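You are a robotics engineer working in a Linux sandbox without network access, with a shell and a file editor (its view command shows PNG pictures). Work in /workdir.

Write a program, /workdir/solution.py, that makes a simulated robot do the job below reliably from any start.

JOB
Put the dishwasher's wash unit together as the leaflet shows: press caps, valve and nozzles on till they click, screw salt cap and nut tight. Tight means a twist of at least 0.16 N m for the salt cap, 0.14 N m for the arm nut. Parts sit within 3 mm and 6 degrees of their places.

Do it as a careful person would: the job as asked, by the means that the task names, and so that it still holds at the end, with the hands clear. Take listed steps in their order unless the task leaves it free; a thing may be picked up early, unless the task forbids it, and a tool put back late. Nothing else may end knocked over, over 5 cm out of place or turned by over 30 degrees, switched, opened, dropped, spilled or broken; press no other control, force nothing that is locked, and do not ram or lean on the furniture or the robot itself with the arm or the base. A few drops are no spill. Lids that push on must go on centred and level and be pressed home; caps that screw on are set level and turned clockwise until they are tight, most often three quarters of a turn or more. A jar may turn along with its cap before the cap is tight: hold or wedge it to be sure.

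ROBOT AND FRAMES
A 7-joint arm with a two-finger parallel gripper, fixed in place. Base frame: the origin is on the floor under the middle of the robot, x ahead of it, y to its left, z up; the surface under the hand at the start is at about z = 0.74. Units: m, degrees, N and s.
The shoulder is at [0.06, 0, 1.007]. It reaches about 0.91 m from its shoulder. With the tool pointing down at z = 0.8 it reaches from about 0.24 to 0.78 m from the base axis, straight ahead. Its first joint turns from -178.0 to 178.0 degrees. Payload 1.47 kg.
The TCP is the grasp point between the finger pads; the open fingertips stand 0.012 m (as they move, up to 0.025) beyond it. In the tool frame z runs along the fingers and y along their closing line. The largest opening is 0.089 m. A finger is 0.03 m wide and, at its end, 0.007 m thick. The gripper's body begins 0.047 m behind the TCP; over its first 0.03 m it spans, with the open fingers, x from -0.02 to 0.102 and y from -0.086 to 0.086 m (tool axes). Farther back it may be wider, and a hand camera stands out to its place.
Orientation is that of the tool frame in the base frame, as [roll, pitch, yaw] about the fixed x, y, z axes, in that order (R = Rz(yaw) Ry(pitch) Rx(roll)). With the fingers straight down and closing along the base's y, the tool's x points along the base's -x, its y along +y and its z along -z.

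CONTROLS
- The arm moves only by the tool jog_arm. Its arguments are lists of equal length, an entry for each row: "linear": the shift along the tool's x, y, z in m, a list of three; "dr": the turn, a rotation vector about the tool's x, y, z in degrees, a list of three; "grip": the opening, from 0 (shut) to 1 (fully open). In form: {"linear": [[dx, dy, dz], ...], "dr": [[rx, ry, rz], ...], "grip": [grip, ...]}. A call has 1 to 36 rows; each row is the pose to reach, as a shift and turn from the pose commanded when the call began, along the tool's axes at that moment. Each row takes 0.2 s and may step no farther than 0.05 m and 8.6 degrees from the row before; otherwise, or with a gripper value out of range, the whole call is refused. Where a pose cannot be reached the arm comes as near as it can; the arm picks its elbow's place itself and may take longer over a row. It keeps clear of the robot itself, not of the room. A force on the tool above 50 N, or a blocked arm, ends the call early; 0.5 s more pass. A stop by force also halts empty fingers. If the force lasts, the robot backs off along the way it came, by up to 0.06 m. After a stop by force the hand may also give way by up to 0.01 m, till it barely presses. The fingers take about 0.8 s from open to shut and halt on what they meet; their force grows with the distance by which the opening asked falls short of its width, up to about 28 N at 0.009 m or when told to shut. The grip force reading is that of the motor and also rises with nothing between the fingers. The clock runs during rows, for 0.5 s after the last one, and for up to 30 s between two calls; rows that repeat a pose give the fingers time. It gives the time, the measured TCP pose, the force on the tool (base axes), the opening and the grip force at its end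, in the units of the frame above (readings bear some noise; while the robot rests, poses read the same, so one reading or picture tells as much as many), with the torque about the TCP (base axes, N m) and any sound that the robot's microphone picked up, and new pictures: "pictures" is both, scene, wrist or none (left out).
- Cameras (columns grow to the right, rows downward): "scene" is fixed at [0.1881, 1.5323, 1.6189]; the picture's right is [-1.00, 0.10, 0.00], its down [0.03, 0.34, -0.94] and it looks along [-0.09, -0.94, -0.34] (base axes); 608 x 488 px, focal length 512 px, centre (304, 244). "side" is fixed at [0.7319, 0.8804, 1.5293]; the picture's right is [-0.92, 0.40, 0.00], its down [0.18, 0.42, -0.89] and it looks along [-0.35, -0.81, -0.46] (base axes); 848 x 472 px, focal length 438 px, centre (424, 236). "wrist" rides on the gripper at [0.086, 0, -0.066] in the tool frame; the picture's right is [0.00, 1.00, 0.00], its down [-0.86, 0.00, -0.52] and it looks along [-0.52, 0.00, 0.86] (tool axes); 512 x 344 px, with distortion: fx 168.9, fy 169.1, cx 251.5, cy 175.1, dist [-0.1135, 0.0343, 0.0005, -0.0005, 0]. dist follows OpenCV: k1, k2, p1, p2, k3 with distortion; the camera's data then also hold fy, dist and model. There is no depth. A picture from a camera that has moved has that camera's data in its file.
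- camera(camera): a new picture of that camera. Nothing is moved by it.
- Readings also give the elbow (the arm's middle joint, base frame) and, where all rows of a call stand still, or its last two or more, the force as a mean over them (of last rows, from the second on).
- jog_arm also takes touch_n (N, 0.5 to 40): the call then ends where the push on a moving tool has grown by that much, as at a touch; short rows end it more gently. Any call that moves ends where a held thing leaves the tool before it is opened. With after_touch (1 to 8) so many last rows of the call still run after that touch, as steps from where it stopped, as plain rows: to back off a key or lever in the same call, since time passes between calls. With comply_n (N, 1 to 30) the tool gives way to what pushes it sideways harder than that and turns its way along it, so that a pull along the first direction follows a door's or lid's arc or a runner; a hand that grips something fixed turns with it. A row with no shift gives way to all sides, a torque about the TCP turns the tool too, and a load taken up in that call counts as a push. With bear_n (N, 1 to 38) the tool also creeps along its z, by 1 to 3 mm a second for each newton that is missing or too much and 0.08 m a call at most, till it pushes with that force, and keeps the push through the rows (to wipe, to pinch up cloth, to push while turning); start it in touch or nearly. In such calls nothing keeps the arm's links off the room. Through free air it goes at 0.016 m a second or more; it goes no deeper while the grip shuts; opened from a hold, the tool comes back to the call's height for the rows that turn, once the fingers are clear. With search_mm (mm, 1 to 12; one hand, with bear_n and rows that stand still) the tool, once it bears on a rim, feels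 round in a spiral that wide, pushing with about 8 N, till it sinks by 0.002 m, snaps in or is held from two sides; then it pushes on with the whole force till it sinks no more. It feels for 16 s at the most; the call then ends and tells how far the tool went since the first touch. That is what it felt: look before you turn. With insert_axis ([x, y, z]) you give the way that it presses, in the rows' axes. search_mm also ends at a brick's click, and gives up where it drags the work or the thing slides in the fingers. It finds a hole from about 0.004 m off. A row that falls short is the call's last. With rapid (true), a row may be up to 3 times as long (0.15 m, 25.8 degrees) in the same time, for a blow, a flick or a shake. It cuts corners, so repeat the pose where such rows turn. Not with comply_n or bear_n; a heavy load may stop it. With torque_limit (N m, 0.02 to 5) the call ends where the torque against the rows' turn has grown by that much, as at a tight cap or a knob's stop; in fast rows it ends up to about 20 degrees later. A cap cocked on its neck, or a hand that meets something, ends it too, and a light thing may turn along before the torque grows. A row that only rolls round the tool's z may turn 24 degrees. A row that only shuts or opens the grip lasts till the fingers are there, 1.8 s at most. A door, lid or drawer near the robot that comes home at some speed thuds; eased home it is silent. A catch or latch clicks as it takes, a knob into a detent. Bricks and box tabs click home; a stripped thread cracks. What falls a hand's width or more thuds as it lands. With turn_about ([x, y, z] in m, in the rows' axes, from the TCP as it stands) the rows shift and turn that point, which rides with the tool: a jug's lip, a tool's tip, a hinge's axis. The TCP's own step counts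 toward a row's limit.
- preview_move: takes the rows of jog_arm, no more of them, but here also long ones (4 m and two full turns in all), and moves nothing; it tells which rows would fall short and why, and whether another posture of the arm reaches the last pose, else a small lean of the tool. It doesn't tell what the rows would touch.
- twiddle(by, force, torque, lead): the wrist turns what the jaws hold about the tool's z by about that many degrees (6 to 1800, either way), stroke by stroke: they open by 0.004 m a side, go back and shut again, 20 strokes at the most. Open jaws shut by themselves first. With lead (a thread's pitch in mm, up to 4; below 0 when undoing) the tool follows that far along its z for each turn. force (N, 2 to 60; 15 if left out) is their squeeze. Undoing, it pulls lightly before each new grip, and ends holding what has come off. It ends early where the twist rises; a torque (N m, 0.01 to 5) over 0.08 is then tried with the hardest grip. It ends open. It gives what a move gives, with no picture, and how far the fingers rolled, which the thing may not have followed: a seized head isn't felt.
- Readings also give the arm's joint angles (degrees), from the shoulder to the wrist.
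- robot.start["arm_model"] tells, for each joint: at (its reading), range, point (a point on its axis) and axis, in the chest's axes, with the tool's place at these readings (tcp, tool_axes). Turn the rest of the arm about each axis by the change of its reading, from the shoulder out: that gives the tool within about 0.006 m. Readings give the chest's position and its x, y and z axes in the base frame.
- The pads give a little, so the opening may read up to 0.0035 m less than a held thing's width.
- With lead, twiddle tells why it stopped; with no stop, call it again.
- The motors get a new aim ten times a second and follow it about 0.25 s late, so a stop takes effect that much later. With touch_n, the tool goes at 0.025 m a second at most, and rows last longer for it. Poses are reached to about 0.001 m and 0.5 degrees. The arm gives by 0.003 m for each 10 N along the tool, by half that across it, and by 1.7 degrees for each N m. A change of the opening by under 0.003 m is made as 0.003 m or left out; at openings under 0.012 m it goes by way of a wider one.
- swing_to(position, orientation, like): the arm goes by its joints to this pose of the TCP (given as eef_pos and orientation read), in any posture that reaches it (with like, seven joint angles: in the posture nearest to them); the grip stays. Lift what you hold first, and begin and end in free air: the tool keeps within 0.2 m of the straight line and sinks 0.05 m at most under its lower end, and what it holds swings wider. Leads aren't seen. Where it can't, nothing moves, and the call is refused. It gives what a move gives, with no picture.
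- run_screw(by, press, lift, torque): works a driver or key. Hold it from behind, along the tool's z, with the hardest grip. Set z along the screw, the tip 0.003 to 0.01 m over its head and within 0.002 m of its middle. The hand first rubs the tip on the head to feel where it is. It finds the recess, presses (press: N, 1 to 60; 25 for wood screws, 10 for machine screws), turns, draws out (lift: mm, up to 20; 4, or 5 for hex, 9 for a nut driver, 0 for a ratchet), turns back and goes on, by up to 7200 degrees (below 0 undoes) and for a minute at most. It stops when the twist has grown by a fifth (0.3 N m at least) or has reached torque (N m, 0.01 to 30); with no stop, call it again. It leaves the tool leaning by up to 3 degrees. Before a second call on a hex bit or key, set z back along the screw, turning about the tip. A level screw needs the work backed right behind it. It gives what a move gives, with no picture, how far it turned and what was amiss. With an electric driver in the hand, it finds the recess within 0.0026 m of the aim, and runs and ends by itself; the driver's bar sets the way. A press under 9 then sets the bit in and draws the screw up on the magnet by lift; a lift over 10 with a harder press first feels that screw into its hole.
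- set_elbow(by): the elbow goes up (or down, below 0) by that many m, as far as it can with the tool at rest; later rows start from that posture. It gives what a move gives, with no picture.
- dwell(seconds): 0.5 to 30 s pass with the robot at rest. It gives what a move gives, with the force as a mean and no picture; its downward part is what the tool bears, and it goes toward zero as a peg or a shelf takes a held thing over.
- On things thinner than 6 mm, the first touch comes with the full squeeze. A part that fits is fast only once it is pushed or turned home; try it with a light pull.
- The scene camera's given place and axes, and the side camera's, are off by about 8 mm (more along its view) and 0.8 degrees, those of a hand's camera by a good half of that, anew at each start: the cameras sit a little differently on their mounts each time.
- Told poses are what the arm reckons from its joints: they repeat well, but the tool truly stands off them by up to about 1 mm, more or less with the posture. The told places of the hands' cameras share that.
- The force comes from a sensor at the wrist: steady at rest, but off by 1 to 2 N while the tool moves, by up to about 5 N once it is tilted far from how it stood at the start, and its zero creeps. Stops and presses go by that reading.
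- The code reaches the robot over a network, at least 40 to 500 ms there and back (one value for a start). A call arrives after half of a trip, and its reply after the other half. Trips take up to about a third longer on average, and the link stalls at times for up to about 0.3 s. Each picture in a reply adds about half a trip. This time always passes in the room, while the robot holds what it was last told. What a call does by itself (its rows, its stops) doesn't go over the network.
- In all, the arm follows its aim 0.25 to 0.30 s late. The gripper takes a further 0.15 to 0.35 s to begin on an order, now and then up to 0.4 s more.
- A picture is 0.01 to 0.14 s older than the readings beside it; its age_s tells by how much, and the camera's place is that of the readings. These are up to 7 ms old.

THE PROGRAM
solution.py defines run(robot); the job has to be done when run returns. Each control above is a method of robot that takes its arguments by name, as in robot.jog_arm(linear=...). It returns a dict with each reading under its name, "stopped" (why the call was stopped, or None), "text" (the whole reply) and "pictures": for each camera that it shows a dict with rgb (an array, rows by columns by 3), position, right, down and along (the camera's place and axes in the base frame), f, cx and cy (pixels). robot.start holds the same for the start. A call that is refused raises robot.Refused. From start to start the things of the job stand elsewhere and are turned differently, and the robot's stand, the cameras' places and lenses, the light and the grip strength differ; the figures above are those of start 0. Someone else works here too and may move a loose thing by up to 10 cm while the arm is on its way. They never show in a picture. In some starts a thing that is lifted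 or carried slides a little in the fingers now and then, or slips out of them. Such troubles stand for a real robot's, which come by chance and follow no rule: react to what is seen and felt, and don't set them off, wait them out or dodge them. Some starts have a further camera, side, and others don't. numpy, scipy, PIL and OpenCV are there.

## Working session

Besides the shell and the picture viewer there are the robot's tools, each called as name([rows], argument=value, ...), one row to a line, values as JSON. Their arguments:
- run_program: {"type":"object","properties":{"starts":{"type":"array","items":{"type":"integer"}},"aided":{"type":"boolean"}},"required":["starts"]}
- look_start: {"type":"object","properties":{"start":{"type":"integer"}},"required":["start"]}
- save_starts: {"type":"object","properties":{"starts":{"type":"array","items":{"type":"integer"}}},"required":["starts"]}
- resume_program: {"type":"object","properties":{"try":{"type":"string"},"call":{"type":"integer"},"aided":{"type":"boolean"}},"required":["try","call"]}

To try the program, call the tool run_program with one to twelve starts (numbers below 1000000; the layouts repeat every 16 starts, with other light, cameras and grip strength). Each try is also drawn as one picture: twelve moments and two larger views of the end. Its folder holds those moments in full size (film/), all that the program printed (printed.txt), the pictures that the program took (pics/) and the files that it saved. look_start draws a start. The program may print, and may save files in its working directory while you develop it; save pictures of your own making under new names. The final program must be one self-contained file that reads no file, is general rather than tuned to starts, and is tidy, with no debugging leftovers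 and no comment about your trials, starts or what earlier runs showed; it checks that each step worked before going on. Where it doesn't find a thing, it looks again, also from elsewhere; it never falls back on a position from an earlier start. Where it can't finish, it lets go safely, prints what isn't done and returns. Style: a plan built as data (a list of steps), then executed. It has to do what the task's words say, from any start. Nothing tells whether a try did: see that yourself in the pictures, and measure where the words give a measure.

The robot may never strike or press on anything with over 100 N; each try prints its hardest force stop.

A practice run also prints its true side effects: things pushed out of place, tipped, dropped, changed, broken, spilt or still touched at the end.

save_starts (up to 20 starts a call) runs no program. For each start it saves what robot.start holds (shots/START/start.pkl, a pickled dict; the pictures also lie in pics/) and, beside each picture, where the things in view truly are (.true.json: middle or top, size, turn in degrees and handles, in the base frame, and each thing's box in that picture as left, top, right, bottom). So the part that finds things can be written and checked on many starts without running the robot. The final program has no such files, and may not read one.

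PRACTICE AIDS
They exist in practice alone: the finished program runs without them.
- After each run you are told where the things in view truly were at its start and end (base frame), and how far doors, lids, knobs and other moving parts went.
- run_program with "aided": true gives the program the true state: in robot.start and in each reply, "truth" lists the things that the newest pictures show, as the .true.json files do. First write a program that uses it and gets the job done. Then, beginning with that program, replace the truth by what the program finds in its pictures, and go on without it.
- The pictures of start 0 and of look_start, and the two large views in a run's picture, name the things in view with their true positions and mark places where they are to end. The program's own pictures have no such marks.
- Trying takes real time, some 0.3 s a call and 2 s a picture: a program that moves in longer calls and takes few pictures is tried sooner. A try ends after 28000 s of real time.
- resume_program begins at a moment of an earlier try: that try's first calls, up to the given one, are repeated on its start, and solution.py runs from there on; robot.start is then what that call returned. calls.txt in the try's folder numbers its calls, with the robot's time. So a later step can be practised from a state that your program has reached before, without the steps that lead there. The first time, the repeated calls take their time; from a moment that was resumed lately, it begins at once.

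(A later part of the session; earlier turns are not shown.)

View /workdir/pics/a.png

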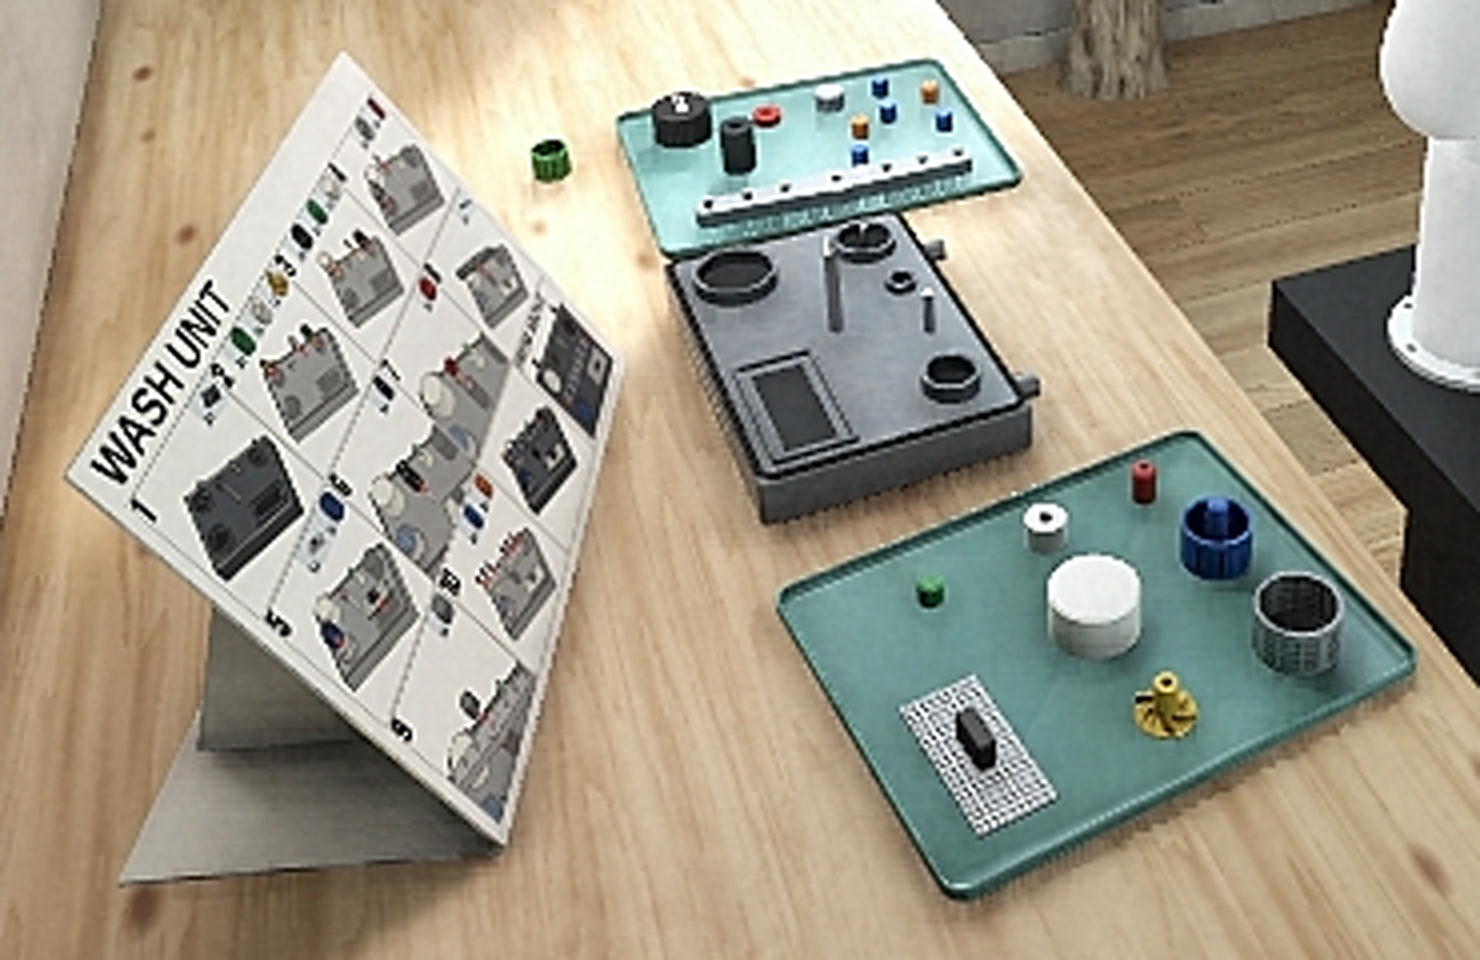

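View /workdir/pics/b.png

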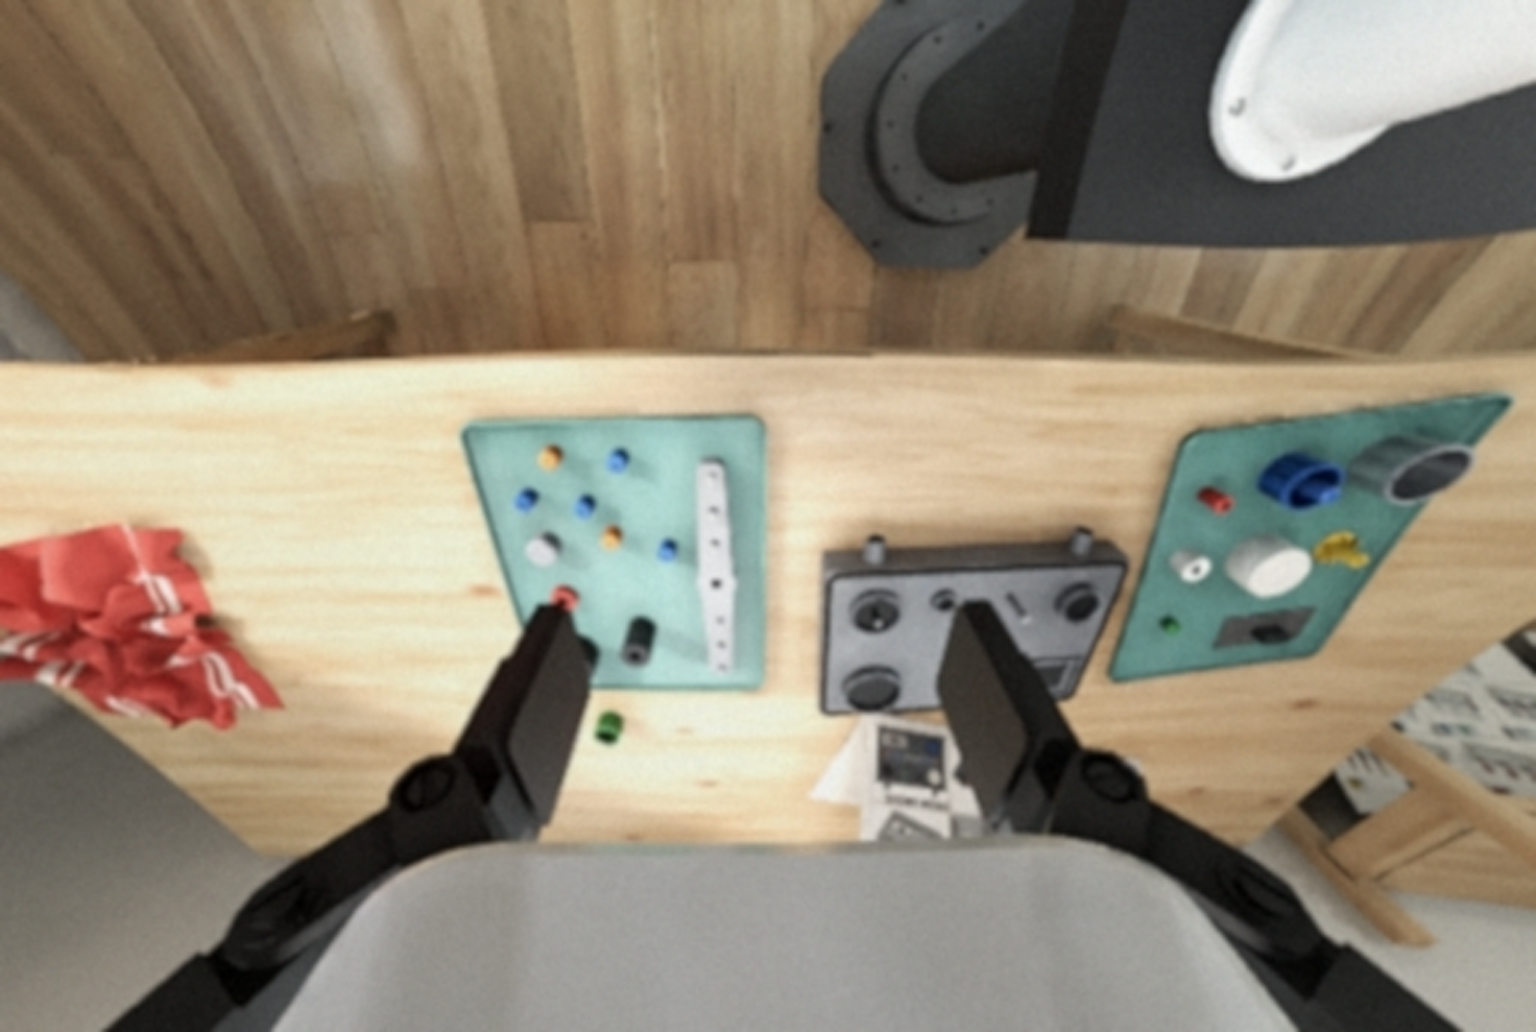

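```bash
cd /workdir; python - <<'E'
import pickle,cv2,numpy as np
for name,cam in (('w','wrist'),('s','side'),('c','scene')):
  for h in range(2):
    ims=[]
    for s in range(h*8,h*8+8):
        d=pickle.load(open(f'/workdir/shots/{s}/start.pkl','rb'))
        im=d['pictures'][cam]['rgb'][:,:,::-1].copy()
        cv2.putText(im,str(s),(10,30),0,1,(0,0,255),2)
        ims.append(im)
    ims.append(ims[0]*0)
    cv2.imwrite(f'pics/{name}{h}.png',np.vstack([np.hstack(ims[i*3:i*3+3]) for i in range(3)]))
E
```

```text
(no output)
```

View /workdir/pics/w0.png

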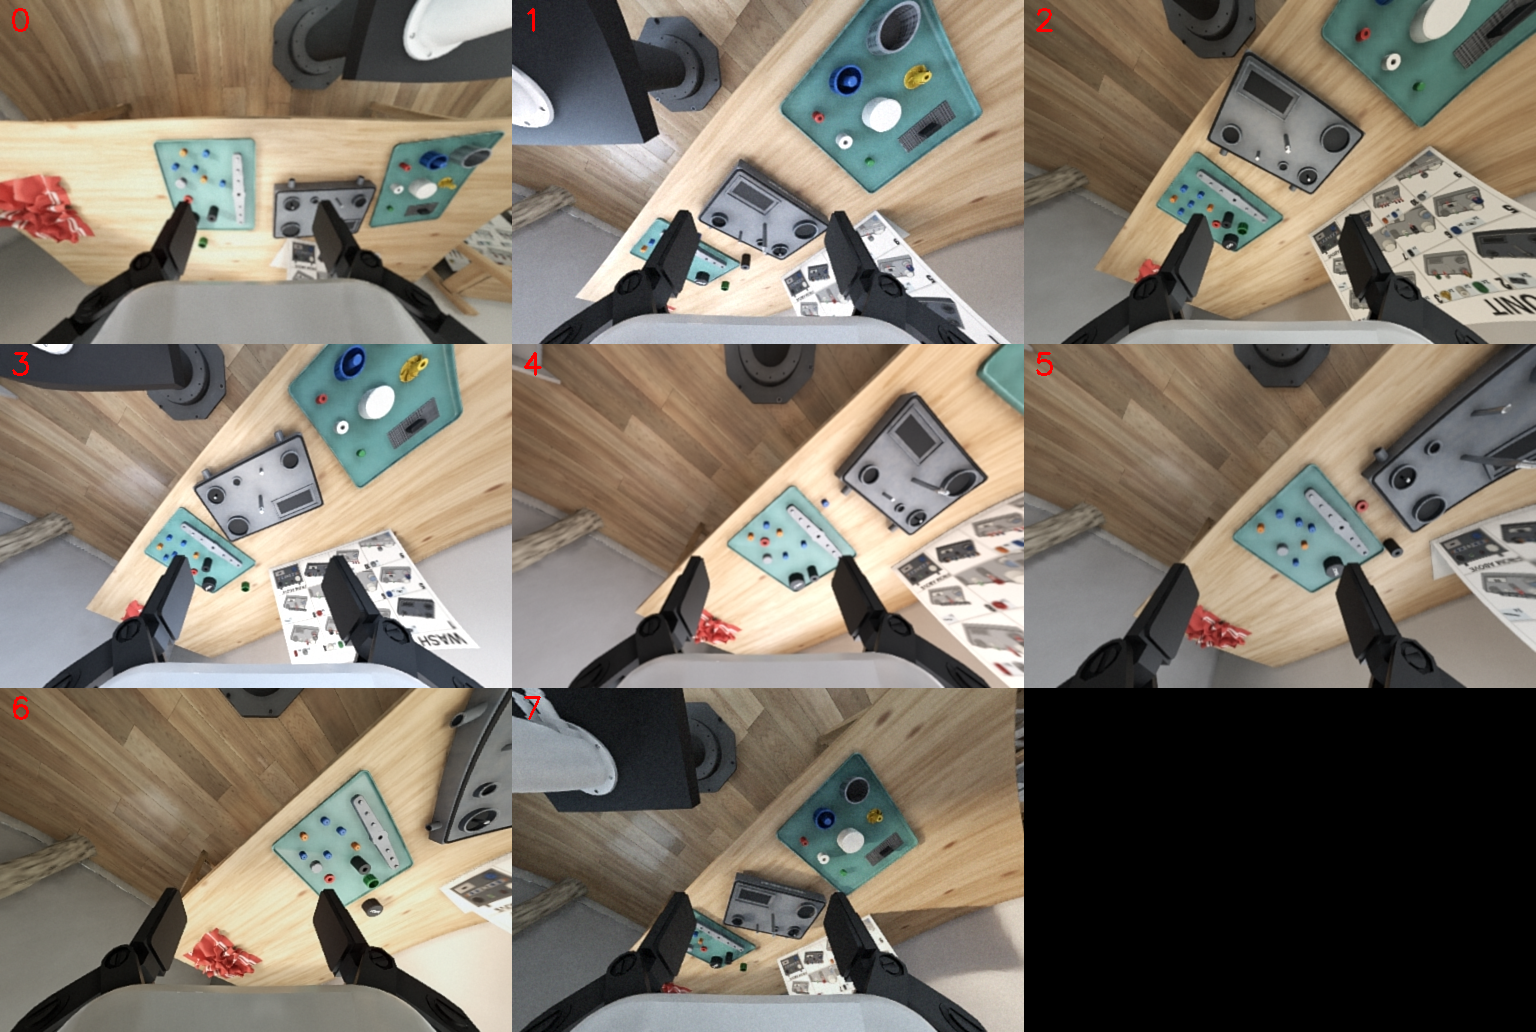

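View /workdir/pics/s0.png

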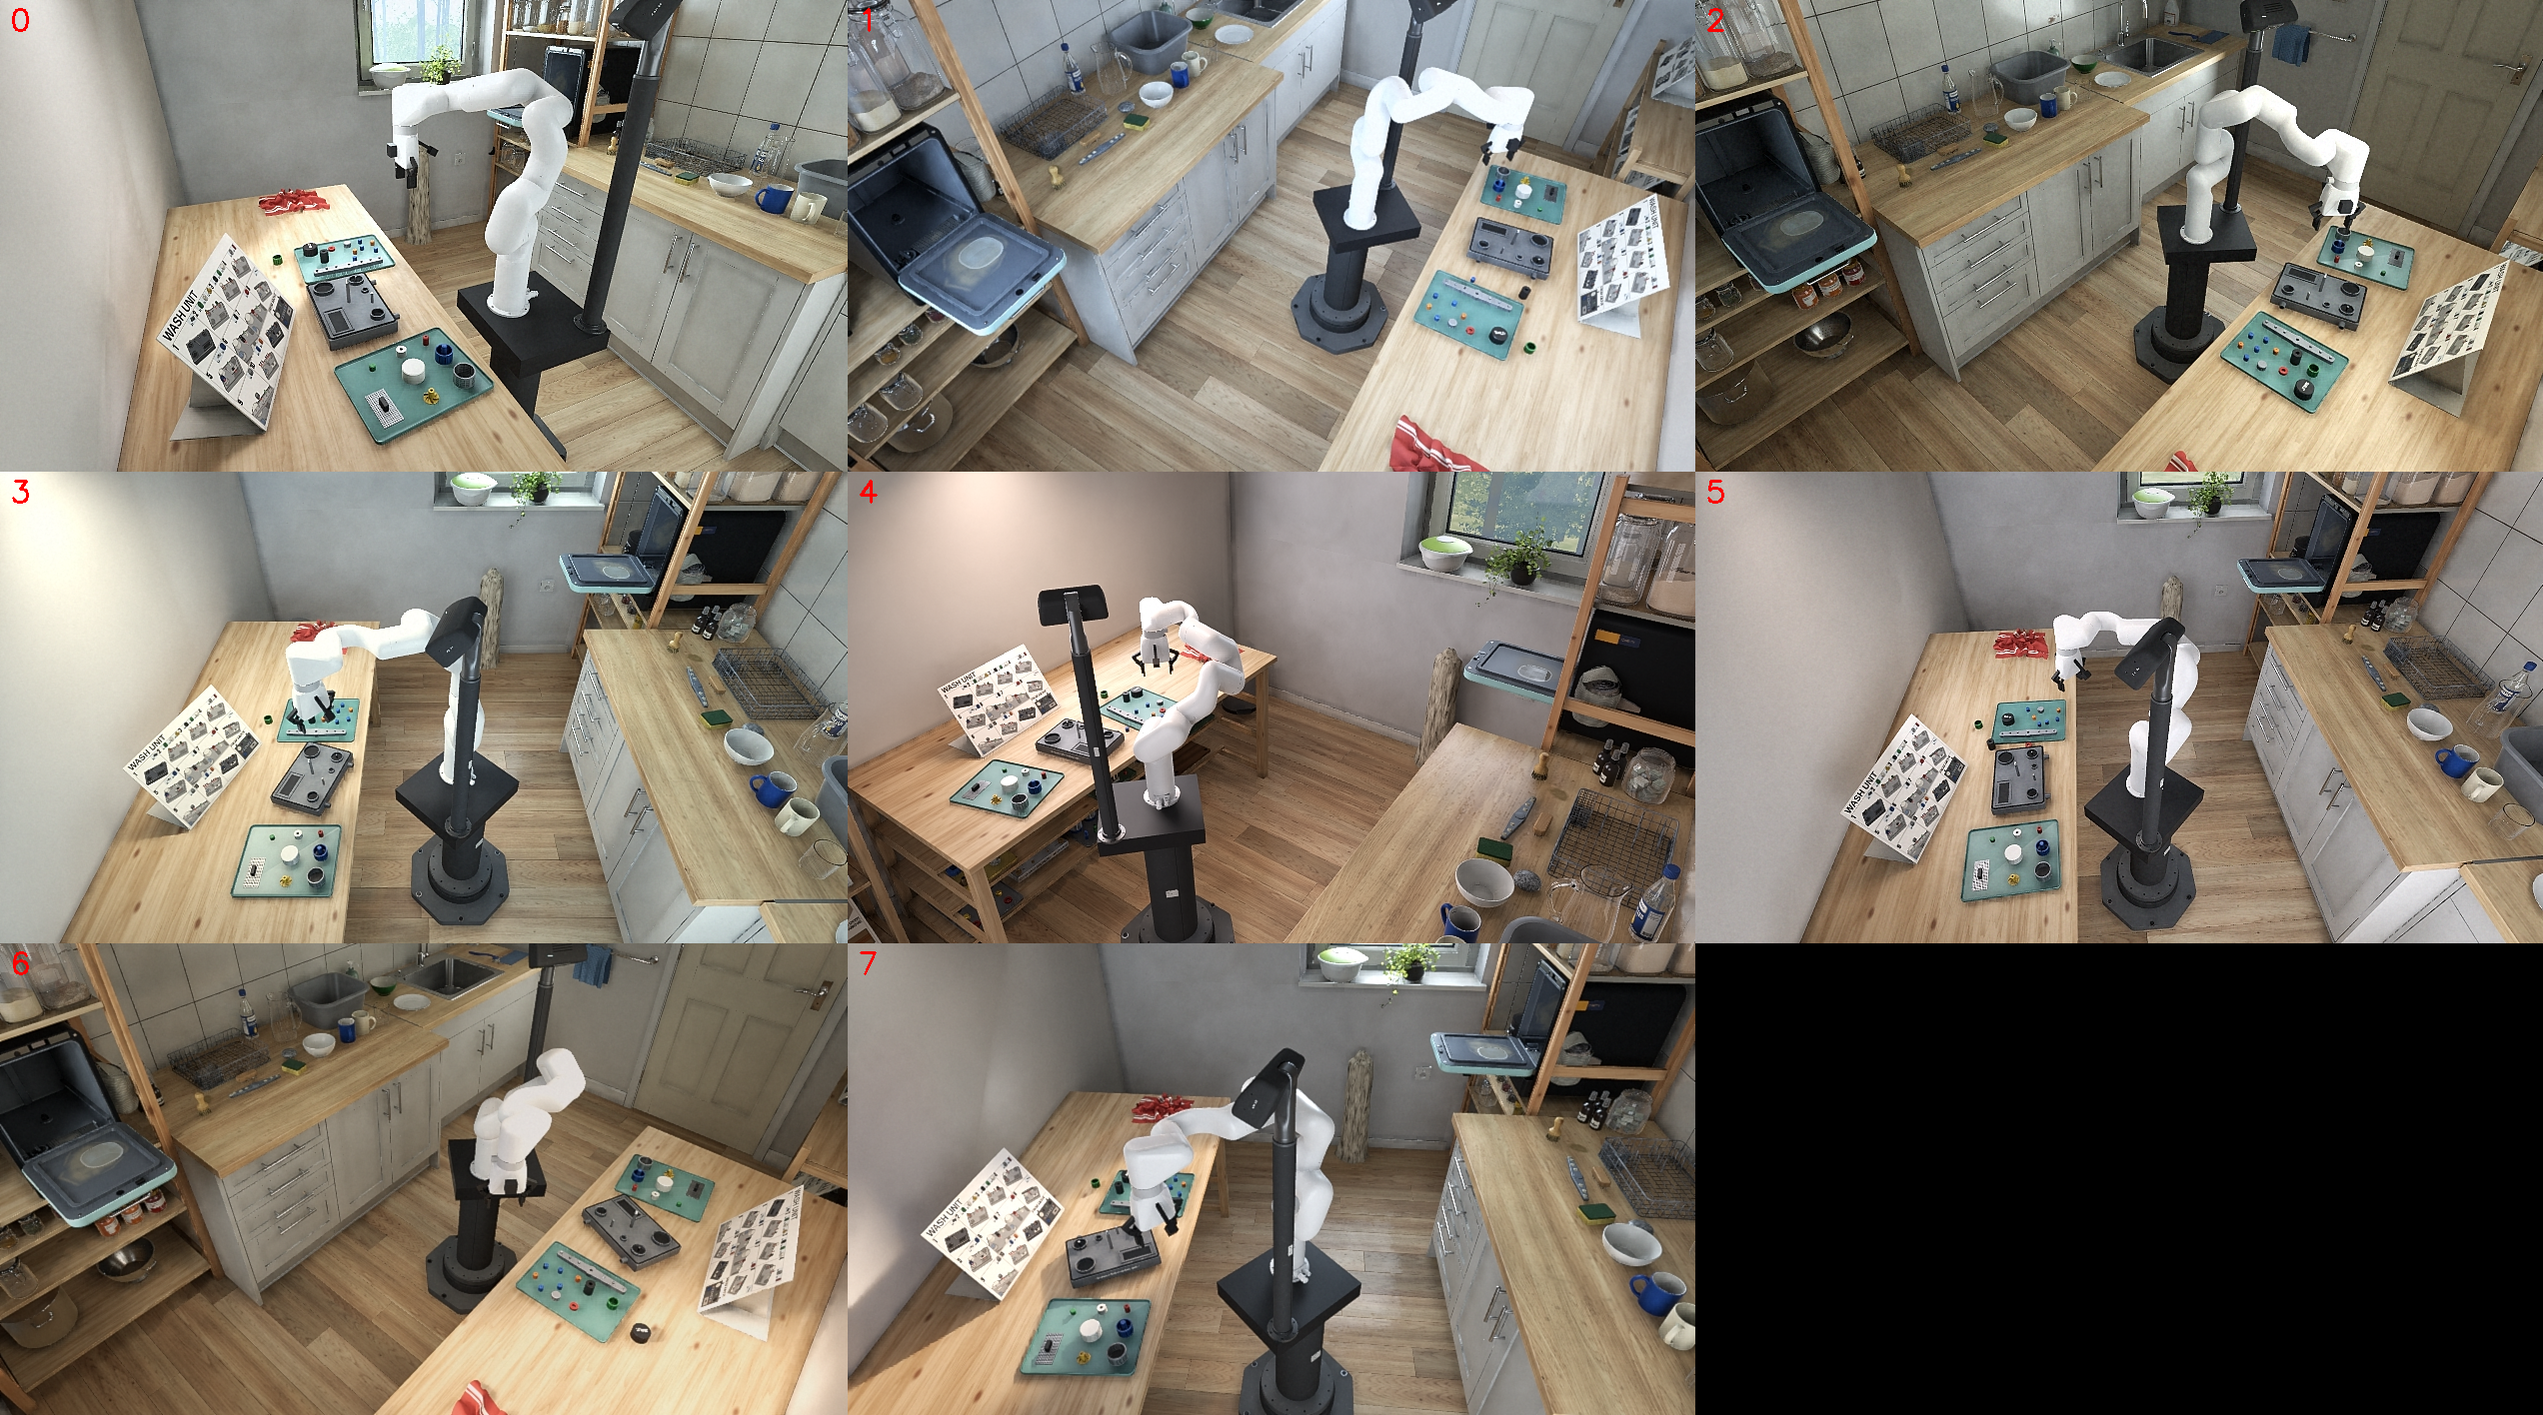

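```bash
cd /workdir; python - <<'E'
import pickle,cv2,numpy as np
from scipy.spatial.transform import Rotation as Ro
np.set_printoptions(precision=4,suppress=True)
for s in range(16):
    d=pickle.load(open(f'/workdir/shots/{s}/start.pkl','rb'))
    w=d['pictures']['wrist']
    R=Ro.from_euler('xyz',d['orientation'],degrees=True).as_matrix()
    print(s,R.T@(w['position']-d['eef_pos']),R.T@w['right'],R.T@w['along'], d['pictures']['scene']['position'],d['pictures']['scene']['f'])
d=pickle.load(open('/workdir/shots/0/start.pkl','rb'))
c=d['pictures']['side']
def ray(c,u,v): 
    r=c['along']+c['right']*(u-c['cx'])/c['f']+c['down']*(v-c['cy'])/c['f']; return r/np.linalg.norm(r)
def hit(c,u,v,z):
    r=ray(c,u,v); return c['position']+r*(z-c['position'][2])/r[2]
print(hit(c,265.75,431.25,.742),hit(c,295.5,310,.742))
for z in (.95,1.0,1.02,1.05): print(hit(c,156.25,338.75,z),hit(c,226.25,233,z))
im=d['pictures']['scene']['rgb'][:,:,::-1]
cv2.imwrite('pics/a.png',cv2.resize(im[230:420,0:260],None,fx=4,fy=4,interpolation=cv2.INTER_CUBIC))
E
```

```text
0 [ 0.0857  0.0003 -0.0654] [-0.0004  1.      0.0002] [-0.5174 -0.0004  0.8558] [0.1881 1.5323 1.6189] 512.5
1 [ 0.086   0.0001 -0.0659] [-0.0005  1.     -0.0003] [-0.5183  0.0001  0.8553] [-1.4137  0.653   1.5843] 352.8
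2 [ 0.0865 -0.0001 -0.066 ] [-0.0006  1.      0.001 ] [-0.5172 -0.0012  0.8558] [-0.8443  0.9157  1.7128] 451.4
3 [ 0.086  -0.0003 -0.0661] [-0.0003  1.     -0.001 ] [-0.5187  0.0006  0.855 ] [-0.6488  1.5123  1.8577] 620.0
4 [ 0.087  -0.0002 -0.066 ] [0.0004 1.     0.0007] [-0.5153 -0.0004  0.857 ] [-0.2759  1.1801  1.5035] 451.5
5 [ 0.0863 -0.0005 -0.0657] [ 0.0001  1.     -0.0007] [-0.5162  0.0007  0.8564] [-0.4892  1.108   1.5673] 448.3
6 [ 0.0888 -0.0004 -0.0649] [ 0.0015  1.     -0.0005] [-0.5174  0.0012  0.8557] [-1.673   0.7491  1.5665] 428.7
7 [ 0.0866 -0.0003 -0.0661] [0.0007 1.     0.0021] [-0.5177 -0.0014  0.8555] [-1.0119  0.8926  1.4953] 380.4
8 [ 0.0864  0.0004 -0.0659] [0.0013 1.     0.0009] [-0.5178 -0.0001  0.8555] [-0.6583  1.0587  1.3313] 473.0
9 [ 0.0859  0.0007 -0.0659] [-0.0004  1.     -0.0002] [-0.5164 -0.0001  0.8563] [-1.0887  0.9612  1.5753] 389.8
10 [ 0.086  -0.0006 -0.0656] [ 0.0025  1.     -0.0004] [-0.5195  0.0016  0.8546] [-0.5269  1.4642  1.8152] 577.6
11 [ 0.0868 -0.0005 -0.0659] [0.0013 1.     0.0002] [-0.5172  0.0005  0.8559] [-1.4453  0.9367  1.6157] 435.6
12 [ 0.0867 -0.0003 -0.0657] [-0.0001  1.     -0.0017] [-0.5193  0.0016  0.8546] [-0.3368  1.545   1.4748] 654.3
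13 [ 0.0866 -0.0004 -0.0659] [-0.0005  1.      0.0008] [-0.5184 -0.0009  0.8552] [-0.8042  1.0076  1.6573] 417.5
14 [ 0.0869 -0.0001 -0.0657] [0.001  1.     0.0014] [-0.5174 -0.0006  0.8558] [-0.6088  1.5033  1.641 ] 617.9
15 [ 0.0867 -0.0004 -0.0661] [ 0.0009  1.     -0.0023] [-0.5157  0.0024  0.8567] [-0.4306  1.5316  1.5987] 595.7
[0.786  0.1724 0.742 ] [ 0.6619 -0.2284  0.742 ]
[0.9479 0.0497 0.95  ] [ 0.8064 -0.3908  0.95  ]
[0.9292 0.1214 1.    ] [ 0.7999 -0.2811  1.    ]
[0.9218 0.1501 1.02  ] [ 0.7974 -0.2372  1.02  ]
[0.9106 0.1931 1.05  ] [ 0.7935 -0.1714  1.05  ]
```

save_starts(starts=[16,32,48,64,80,96,112,128,17,33,49])

```text
shots/16: start.pkl, pics/000_scene.true.json, pics/000_wrist.true.json, pics/000_side.true.json
shots/32: start.pkl, pics/000_scene.true.json, pics/000_wrist.true.json, pics/000_side.true.json
shots/48: start.pkl, pics/000_scene.true.json, pics/000_wrist.true.json, pics/000_side.true.json
shots/64: start.pkl, pics/000_scene.true.json, pics/000_wrist.true.json, pics/000_side.true.json
shots/80: start.pkl, pics/000_scene.true.json, pics/000_wrist.true.json, pics/000_side.true.json
shots/96: start.pkl, pics/000_scene.true.json, pics/000_wrist.true.json, pics/000_side.true.json
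shots/112: start.pkl, pics/000_scene.true.json, pics/000_wrist.true.json, pics/000_side.true.json
shots/128: start.pkl, pics/000_scene.true.json, pics/000_wrist.true.json, pics/000_side.true.json
shots/17: start.pkl, pics/000_scene.true.json, pics/000_wrist.true.json, pics/000_side.true.json
shots/33: start.pkl, pics/000_scene.true.json, pics/000_wrist.true.json, pics/000_side.true.json
shots/49: start.pkl, pics/000_scene.true.json, pics/000_wrist.true.json, pics/000_side.true.json
```

```bash
cd /workdir; python - <<'E'
import pickle,cv2,numpy as np,json
ims=[]
for s in (0,16, 32, 48, 64, 80, 96, 112, 128, 17, 33, 49):
    d=pickle.load(open(f'/workdir/shots/{s}/start.pkl','rb'))
    im=d['pictures']['wrist']['rgb'][:,:,::-1].copy()
    cv2.putText(im,str(s),(10,30),0,1,(0,0,255),2)
    ims.append(im)
    t=json.load(open(f'shots/{s}/pics/000_wrist.true.json'))['things']
    w=d['pictures']['wrist']
    print(s,d['eef_pos'],list(d['pictures']),w['f'],w['cx'],w['dist'],t[0]['name'],t[0]['centre'],t[0]['yaw'])
cv2.imwrite(f'pics/a.png',np.vstack([np.hstack(ims[i*3:i*3+3]) for i in range(4)]))
E
```

```text
0 [0.2491, -0.3489, 1.0494] ['scene', 'wrist', 'side'] 168.9 251.5 [-0.1135  0.0343  0.0005 -0.0005  0.    ] wash unit base [0.498, -0.148, 0.8] 92.0
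16 [0.3876, -0.3634, 1.0835] ['scene', 'wrist', 'side'] 168.9 251.5 [-0.1135  0.0343  0.0005 -0.0005  0.    ] wash unit base [0.498, -0.148, 0.8] 92.0
32 [0.3524, -0.3063, 1.022] ['scene', 'wrist', 'side'] 168.9 251.5 [-0.1135  0.0343  0.0005 -0.0005  0.    ] wash unit base [0.498, -0.148, 0.8] 92.0
48 [0.4426, 0.137, 1.0397] ['scene', 'wrist', 'side'] 168.9 251.5 [-0.1135  0.0343  0.0005 -0.0005  0.    ] wash unit base [0.498, -0.148, 0.8] 92.0
64 [0.3359, -0.2981, 1.0134] ['scene', 'wrist', 'side'] 168.9 251.5 [-0.1135  0.0343  0.0005 -0.0005  0.    ] wash unit base [0.498, -0.148, 0.8] 92.0
80 [0.3356, -0.3228, 1.0525] ['scene', 'wrist', 'side'] 168.9 251.5 [-0.1135  0.0343  0.0005 -0.0005  0.    ] wash unit base [0.498, -0.148, 0.8] 92.0
96 [0.4614, -0.0977, 1.0708] ['scene', 'wrist', 'side'] 168.9 251.5 [-0.1135  0.0343  0.0005 -0.0005  0.    ] wash unit base [0.498, -0.148, 0.8] 92.0
112 [0.1702, -0.448, 1.0986] ['scene', 'wrist', 'side'] 168.9 251.5 [-0.1135  0.0343  0.0005 -0.0005  0.    ] wash unit base [0.498, -0.148, 0.8] 92.0
128 [0.4621, -0.0256, 1.004] ['scene', 'wrist', 'side'] 168.9 251.5 [-0.1135  0.0343  0.0005 -0.0005  0.    ] wash unit base [0.498, -0.148, 0.8] 92.0
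17 [0.374, 0.3808, 1.1009] ['scene', 'wrist', 'side'] 168.9 251.5 [-0.1135  0.0343  0.0005 -0.0005  0.    ] wash unit base [0.366, 0.468, 0.8] -128.0
33 [0.4085, 0.344, 1.0729] ['scene', 'wrist', 'side'] 168.9 251.5 [-0.1135  0.0343  0.0005 -0.0005  0.    ] wash unit base [0.366, 0.468, 0.8] -128.0
49 [0.3775, 0.1036, 1.1039] ['scene', 'wrist', 'side'] 168.9 251.5 [-0.1135  0.0343  0.0005 -0.0005  0.    ] wash unit base [0.366, 0.468, 0.8] -128.0
```

View /workdir/pics/a.png

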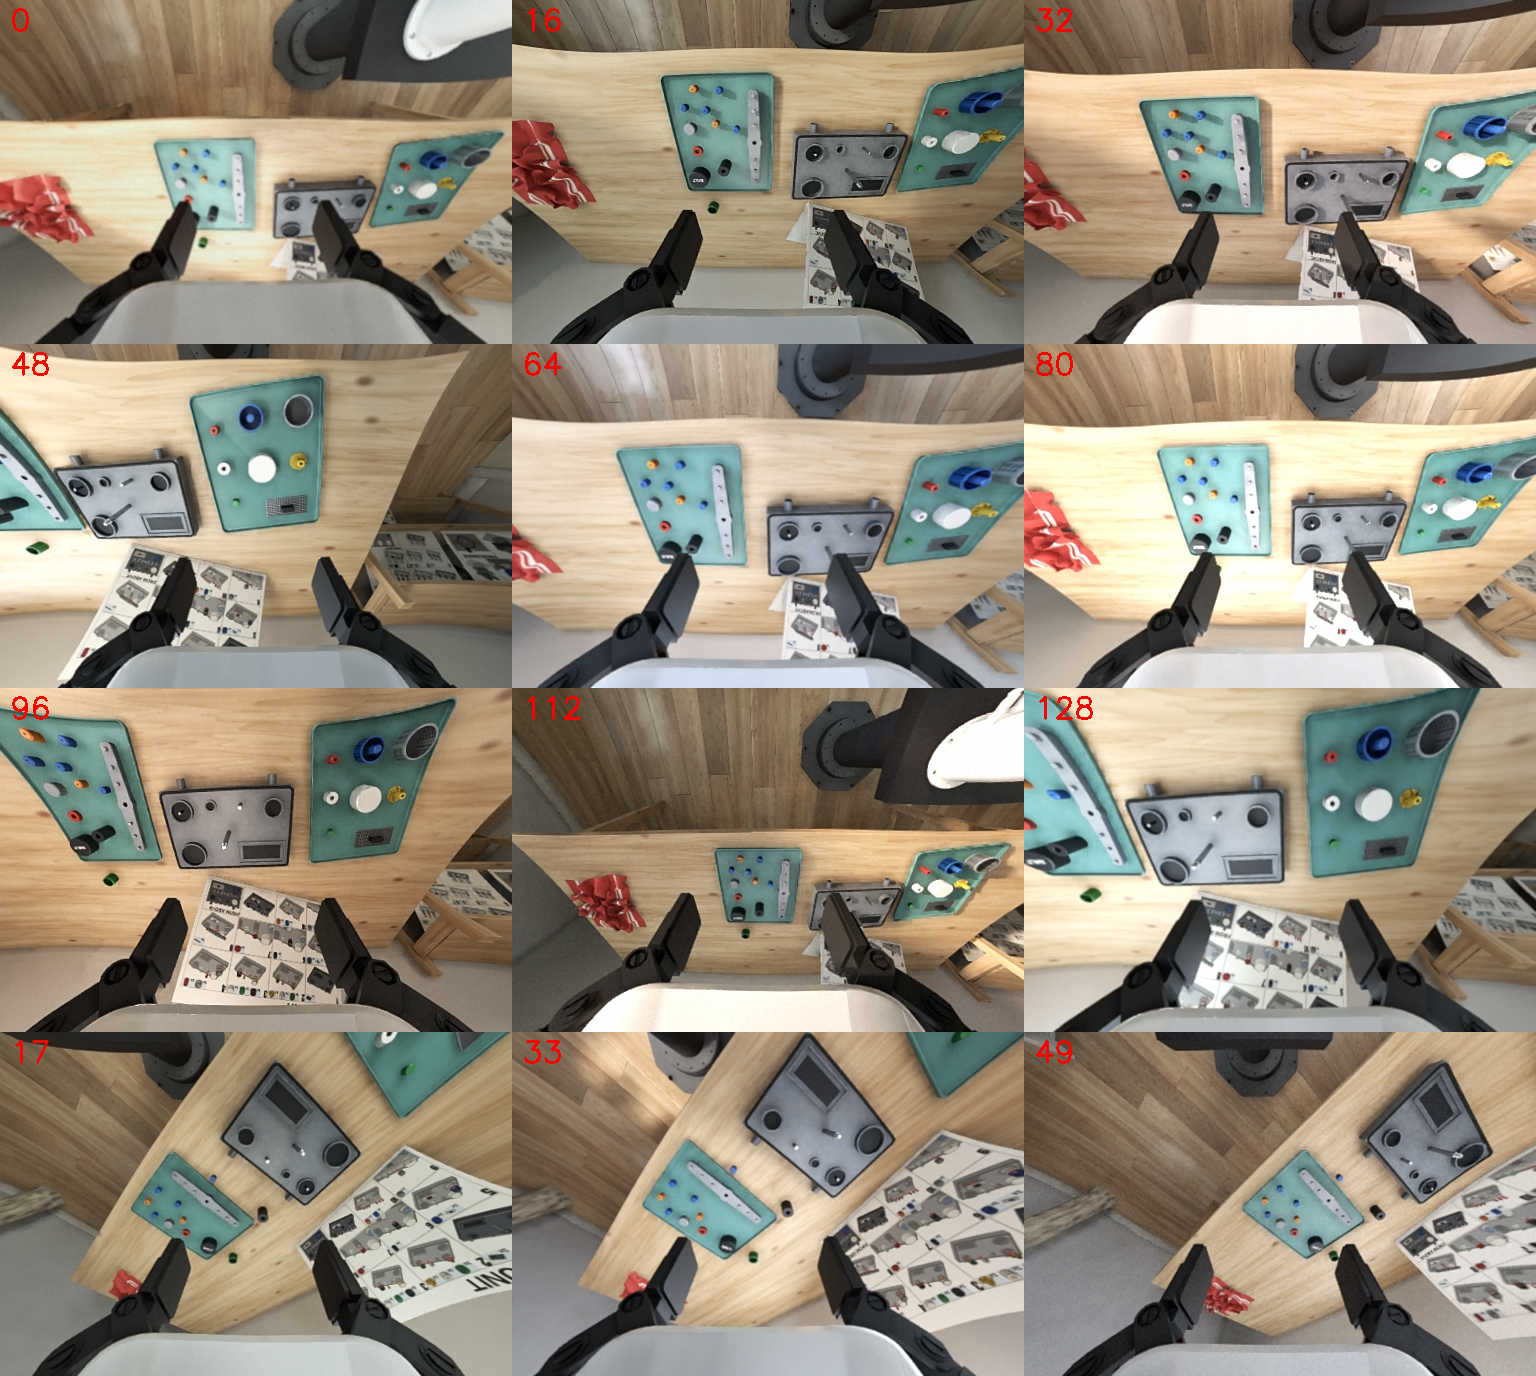

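```bash
cd /workdir; mkdir -p dev; cat > dev/lib0.py <<'E'
import numpy as np, pickle, time
from scipy.spatial.transform import Rotation as Ro
np.set_printoptions(precision=4,suppress=True,linewidth=160)
def rot(o): return Ro.from_euler('xyz',o,degrees=True).as_matrix()
def down(yaw):
    return Ro.from_euler('z',yaw,degrees=True).as_matrix()@np.diag([-1.,1,-1])
class Arm:
    def __init__(s,robot):
        s.r=robot; s.last=robot.start; s.grip=min(1,robot.start['grip_width']/0.0888); s.log=[]
    @property
    def p(s): return np.array(s.last['eef_pos'],float)
    @property
    def R(s): return rot(s.last['orientation'])
    def rec(s,out,tag=''):
        s.last=out
        if out.get('pictures'):
            s.log.append(dict(tag=tag,**out))
        return out
    def go(s,p,R=None,grip=None,step=0.04,astep=8,hold=1,tag='',**kw):
        R0=s.R;p0=s.p
        if R is None: R=R0
        if grip is not None: s.grip=grip
        d=R0.T@(np.array(p)-p0); rv=Ro.from_matrix(R0.T@R).as_rotvec(degrees=True)
        n=int(max(1,np.ceil(np.linalg.norm(d)/step),np.ceil(np.linalg.norm(rv)/astep)))
        f=[(i+1)/n for i in range(n)]+[1]*hold
        return s.rec(s.r.jog_arm(linear=[(d*k).tolist() for k in f],dr=[(rv*k).tolist() for k in f],grip=[s.grip]*len(f),**kw),tag)
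    def swing(s,p,R,**kw):
        return s.rec(s.r.swing_to(position=list(map(float,p)),orientation=Ro.from_matrix(R).as_euler('xyz',degrees=True).tolist(),**kw))
    def save(s):
        pickle.dump(s.log,open('log.pkl','wb'))
E
cat dev/lib0.py > solution.py; cat >> solution.py <<'E'
def run(robot):
    a=Arm(robot)
    print(robot.start.keys()); print(robot.start.get('truth'))
    BL=np.array([0.786,0.172,0.742]);BR=np.array([0.662,-0.228,0.742])
    u=(BR-BL)/np.linalg.norm(BR-BL); h=np.array([-u[1],u[0],0]); v=h*0.5+np.array([0,0,.866]); z=h*.866-np.array([0,0,.5])
    R=np.column_stack([v,np.cross(z,v),z])
    def pose(x,y,d): return BL+u*x+v*(y-0.06)-z*d
    o=a.go([0.5,-0.05,1.1],down(0),pictures='wrist'); print(o['text'])
    o=a.swing(pose(.21,.2,.16),R); print(o['text'])
    o=a.go(pose(.21,.2,.16),R,pictures='both',tag='far'); print(o['text'])
    for y,xs in ((.22,(.05,.16,.26,.37)),(.15,(.37,.26,.16,.05))):
        for x in xs:
            o=a.go(pose(x,y,.07),R,pictures='wrist',tag='leaf',hold=2); print(o['text'])
    a.go(pose(.21,.2,.16),R)
    a.save()
E
```

```text
(no output)
```

run_program(starts=[96], aided=true)

```text
start 96: the program ran to its end; ended at 23 s after 12 calls; force stops 0; side effects: none; picture: runs/003_start96/film.png
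truly, at the start (base frame, m): wash unit base middle [0.498, -0.148, 0.8], turned 92.0 degrees; fine filter middle [0.33, 0.218, 0.76], turned -82.0 degrees; coarse filter middle [0.341, 0.133, 0.767], turned -82.0 degrees; sump sieve middle [0.531, 0.22, 0.755], turned -82.0 degrees; drain rotor middle [0.423, 0.236, 0.756], turned -82.0 degrees; float middle [0.435, 0.078, 0.754], turned -82.0 degrees; salt strainer middle [0.662, -0.522, 0.753], turned 114.0 degrees; feed tower middle [0.511, -0.464, 0.765], turned 85.0 degrees; bearing ring middle [0.47, -0.535, 0.749], turned -90.0 degrees; bare spray arm middle [0.445, -0.385, 0.755], turned 0.0 degrees; drain cover middle [0.434, 0.156, 0.759], turned -82.0 degrees; check valve middle [0.361, 0.065, 0.757], turned -82.0 degrees; float cap middle [0.518, 0.097, 0.751], turned -82.0 degrees; salt cap middle [0.545, -0.54, 0.759], turned -90.0 degrees; arm nut middle [0.41, -0.54, 0.753], turned -90.0 degrees; nozzle middle [0.399, -0.476, 0.753], turned 31.0 degrees
truly, at the end (base frame, m): wash unit base middle [0.498, -0.148, 0.8], turned 92.0 degrees; fine filter middle [0.33, 0.218, 0.76], turned -82.0 degrees; coarse filter middle [0.341, 0.133, 0.767], turned -82.0 degrees; sump sieve middle [0.531, 0.22, 0.755], turned -82.0 degrees; drain rotor middle [0.423, 0.236, 0.756], turned -82.0 degrees; float middle [0.435, 0.078, 0.754], turned -82.0 degrees; salt strainer middle [0.662, -0.522, 0.753], turned 114.0 degrees; feed tower middle [0.511, -0.464, 0.765], turned 85.0 degrees; bearing ring middle [0.47, -0.535, 0.749], turned -90.0 degrees; bare spray arm middle [0.445, -0.385, 0.755], turned 0.0 degrees; drain cover middle [0.434, 0.156, 0.759], turned -82.0 degrees; check valve middle [0.361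, 0.065, 0.757], turned -82.0 degrees; float cap middle [0.518, 0.097, 0.751], turned -82.0 degrees; salt cap middle [0.545, -0.54, 0.759], turned -90.0 degrees; arm nut middle [0.41, -0.54, 0.753], turned -90.0 degrees; leaflet middle [0.804, -0.049, 0.873], turned -108.0 degrees
joints allow a turn about the tool's z of: [190.0, -320.0]
chest position: [-0.0, -0.0001, 1.007]
chest axes: [[1.0, 0.0, 0.0], [0.0, 1.0, 0.0], [0.0, 0.0, 1.0]]
time: 13.2
eef_pos: [0.6943, -0.1868, 0.9164]
orientation: [-180.0, -60.1, -17.3]
wrist_force: [0.8, -0.8, 1.0]
mean force: [0.87, -0.98, 0.89]
wrist_torque: [0.08, 0.16, 0.07]
grip_width: 0.0888
grip_force: 0.0
joint angles: [-153.9, -44.1, 120.5, 120.0, -36.2, -40.9, 59.5]
elbow: [0.2801, 0.058, 1.1989]
joints allow a turn about the tool's z of: [150.0, -310.0]
chest position: [-0.0, -0.0001, 1.007]
chest axes: [[1.0, 0.0, 0.0], [0.0, 1.0, 0.0], [0.0, 0.0, 1.0]]
time: 14.8
eef_pos: [0.6611, -0.1769, 0.8546]
orientation: [-180.0, -60.1, -17.3]
wrist_force: [0.4, -0.5, 1.0]
mean force: [0.39, -0.31, 0.74]
wrist_torque: [0.06, 0.13, 0.04]
grip_width: 0.0888
grip_force: 0.2
joint angles: [-151.2, -53.4, 121.1, 127.2, -24.8, -51.2, 55.9]
elbow: [0.3019, 0.082, 1.1601]
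joints allow a turn about the tool's z of: [150.0, -300.0]
chest position: [-0.0, -0.0001, 1.007]
chest axes: [[1.0, 0.0, 0.0], [0.0, 1.0, 0.0], [0.0, 0.0, 1.0]]
time: 16.9
eef_pos: [0.6942, -0.0722, 0.8547]
orientation: [179.8, -59.6, -17.1]
wrist_force: [0.5, -0.7, 0.8]
mean force: [0.56, -0.34, 0.66]
wrist_torque: [0.06, 0.12, 0.07]
grip_width: 0.0888
grip_force: 0.1
joint angles: [-135.5, -53.0, 121.0, 126.8, -15.2, -38.9, 56.8]
elbow: [0.2699, 0.1429, 1.162]
joints allow a turn about the tool's z of: [180.0, -310.0]
chest position: [-0.0, -0.0001, 1.007]
chest axes: [[1.0, 0.0, 0.0], [0.0, 1.0, 0.0], [0.0, 0.0, 1.0]]
time: 18.7
eef_pos: [0.7241, 0.0247, 0.8551]
orientation: [-180.0, -60.1, -17.4]
wrist_force: [0.5, -0.8, 0.9]
mean force: [0.44, -0.43, 0.85]
wrist_torque: [0.08, 0.12, 0.09]
grip_width: 0.0888
grip_force: 0.0
joint angles: [-123.9, -56.5, 120.7, 120.9, -6.4, -27.0, 58.8]
elbow: [0.2418, 0.1898, 1.146]
joints allow a turn about the tool's z of: [190.0, -330.0]
chest position: [-0.0, -0.0001, 1.007]
chest axes: [[1.0, 0.0, 0.0], [0.0, 1.0, 0.0], [0.0, 0.0, 1.0]]
time: 20.6
eef_pos: [0.7561, 0.129, 0.855]
orientation: [-180.0, -60.0, -17.1]
wrist_force: [0.7, -0.9, 0.8]
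mean force: [0.95, -0.49, 0.74]
wrist_torque: [0.09, 0.14, 0.08]
grip_width: 0.0888
grip_force: 0.1
joint angles: [-116.9, -62.0, 120.8, 108.4, -0.6, -12.5, 61.6]
elbow: [0.223, 0.2221, 1.1209]
joints allow a turn about the tool's z of: [290.0, -360.0]
chest position: [-0.0, -0.0001, 1.007]
chest axes: [[1.0, 0.0, 0.0], [0.0, 1.0, 0.0], [0.0, 0.0, 1.0]]
```

```bash
cd /workdir; ls -R runs/003_start96 | head -70; head -c 5000 runs/003_start96/printed.txt | cut -c1-700 | grep -v '"name"' | head -50; cat runs/003_start96/calls.txt | cut -c1-200
```

```text
runs/003_start96:
calls.txt
film
film.png
log.pkl
pics
printed.txt
solution.py

runs/003_start96/film:
00_0s.png
01_0s.png
02_6s.png
03_6s.png
04_11s.png
05_11s.png
06_17s.png
07_17s.png
08_23s.png
09_23s.png
10_23s.png
11_23s.png

runs/003_start96/pics:
000_scene.json
000_scene.png
000_side.json
000_side.png
000_wrist.json
000_wrist.png
001_wrist.json
001_wrist.png
003_scene.json
003_scene.png
003_wrist.json
003_wrist.png
004_wrist.json
004_wrist.png
005_wrist.json
005_wrist.png
006_wrist.json
006_wrist.png
008_wrist.json
008_wrist.png
009_wrist.json
009_wrist.png
010_wrist.json
010_wrist.png
012_wrist.json
012_wrist.png
013_wrist.json
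013_wrist.png
dict_keys(['stopped', 'text', 'time', 'eef_pos', 'orientation', 'wrist_force', 'wrist_torque', 'grip_width', 'grip_force', 'joint angles', 'elbow', 'chest position', 'chest axes', 'truth', 'pictures', 'arm_model'])
[{'name': 'wash unit base', 'centre': [0.498, -0.148, 0.8], 'size': [0.28, 0.21, 0.119], 'yaw': 92.0, 'tilt': 0, 'foot_top_z': [0.74, 0.859]}, {'name': 'fine filter', 'centre': [0.33, 0.218, 0.76], 'size': [0.053, 0.053, 0.032], 'yaw': -82.0, 'tilt': 0, 'foot_top_z': [0.744, 0.776]}, {'name': 'coarse filter', 'centre': [0.341, 0.133, 0.767], 'size': [0.045, 0.045, 0.046], 'yaw': -82.0, 'tilt': 0, 'foot_top_z': [0.744, 0.79]}, {'name': 'sump sieve', 'centre': [0.531, 0.22, 0.755], 'size': [0.1, 0.048, 0.022], 'yaw': -82.0, 'tilt': 0, 'foot_top_z': [0.744, 0.766]}, {'name': 'drain rotor', 'centre': [0.423, 0.236, 0.756], 'size': [0.036, 0.036, 0.025], 'yaw': -82.0, 'tilt': 0, 'foot_top_z': [0.
time: 1.3
eef_pos: [0.5002, -0.0491, 1.1]
orientation: [-180.0, 0.0, -180.0]
wrist_force: [0.1, 0.3, 0.1]
wrist_torque: [-0.04, 0.01, -0.01]
grip_width: 0.0888
grip_force: 0.1
joint angles: [-37.4, -7.6, 28.5, 102.4, 3.6, 84.3, 170.6]
elbow: [0.0809, 0.0159, 1.3041]
joints allow a turn about the tool's z of: [0.0, -340.0]
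chest position: [-0.0, -0.0001, 1.007]
chest axes: [[1.0, 0.0, 0.0], [0.0, 1.0, 0.0], [0.0, 0.0, 1.0]]
time: 4.4
eef_pos: [0.658, -0.0076, 0.9432]
orientation: [-179.9, -60.2, -17.1]
wrist_force: [0.6, -0.4, 0.9]
wrist_torque: [0.06, 0.14, 0.03]
grip_width: 0.0888
grip_force: 0.1
joint angles: [-109.6, -41.1, 102.0, 136.8, -21.2, -27.7, 59.9]
elbow: [0.176, 0.172, 1.2209]
chest position: [-0.0, -0.0001, 1.007]
chest axes: [[1.0, 0.0, 0.0], [0.0, 1.0, 0.0], [0.0, 0.0, 1.0]]
time: 5.5
eef_pos: [0.6589, -0.009, 0.9433]
orientation: [-179.9, -59.6, -17.6]
wrist_force: [0.2, -0.3, 0.8]
wrist_torque: [0.04, 0.1, 0.03]
grip_width: 0.0888
grip_force: 0.0
joint angles: [-109.7, -40.4, 102.1, 136.4, -21.6, -26.3, 60.0]
elbow: [0.175, 0.169, 1.223]
joints allow a turn about the tool's z of: [200.0, -320.0]
chest position: [-0.0, -0.0001, 1.007]
chest axes: [[1.0, 0.0, 0.0], [0.0, 1.0, 0.0], [0.0, 0.0, 1.0]]
time: 7.8
eef_pos: [0.7892, 0.1186, 0.9156]
orientation: [179.4, -60.1, -16.6]
wrist_force: [0.7, -0.2, 1.0]
mean force: [1.26, 0.1, 0.98]
wrist_torque: [0.04, 0.16, 0.0]
grip_width: 0.0888
grip_force: 0.1
joint angles: [-123.2, -54.2, 121.6, 101.3, -14.9, -5.9, 65.9]
elbow: [0.2358, 0.188, 1.1561]
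joints allow a turn about the tool's z of: [180.0, -290.0]
chest position: [-0.0, -0.0001, 1.007]
chest axes: [[1.0, 0.0, 0.0], [0.0, 1.0, 0.0], [0.0, 0.0, 1.0]]
1 1.3 s jog_arm
2 4.4 s swing_to
3 5.5 s jog_arm
4 7.8 s jog_arm
5 9.6 s jog_arm
6 11.4 s jog_arm
7 13.2 s jog_arm
8 14.8 s jog_arm
9 16.9 s jog_arm
10 18.7 s jog_arm
11 20.6 s jog_arm
12 22.8 s jog_arm
```

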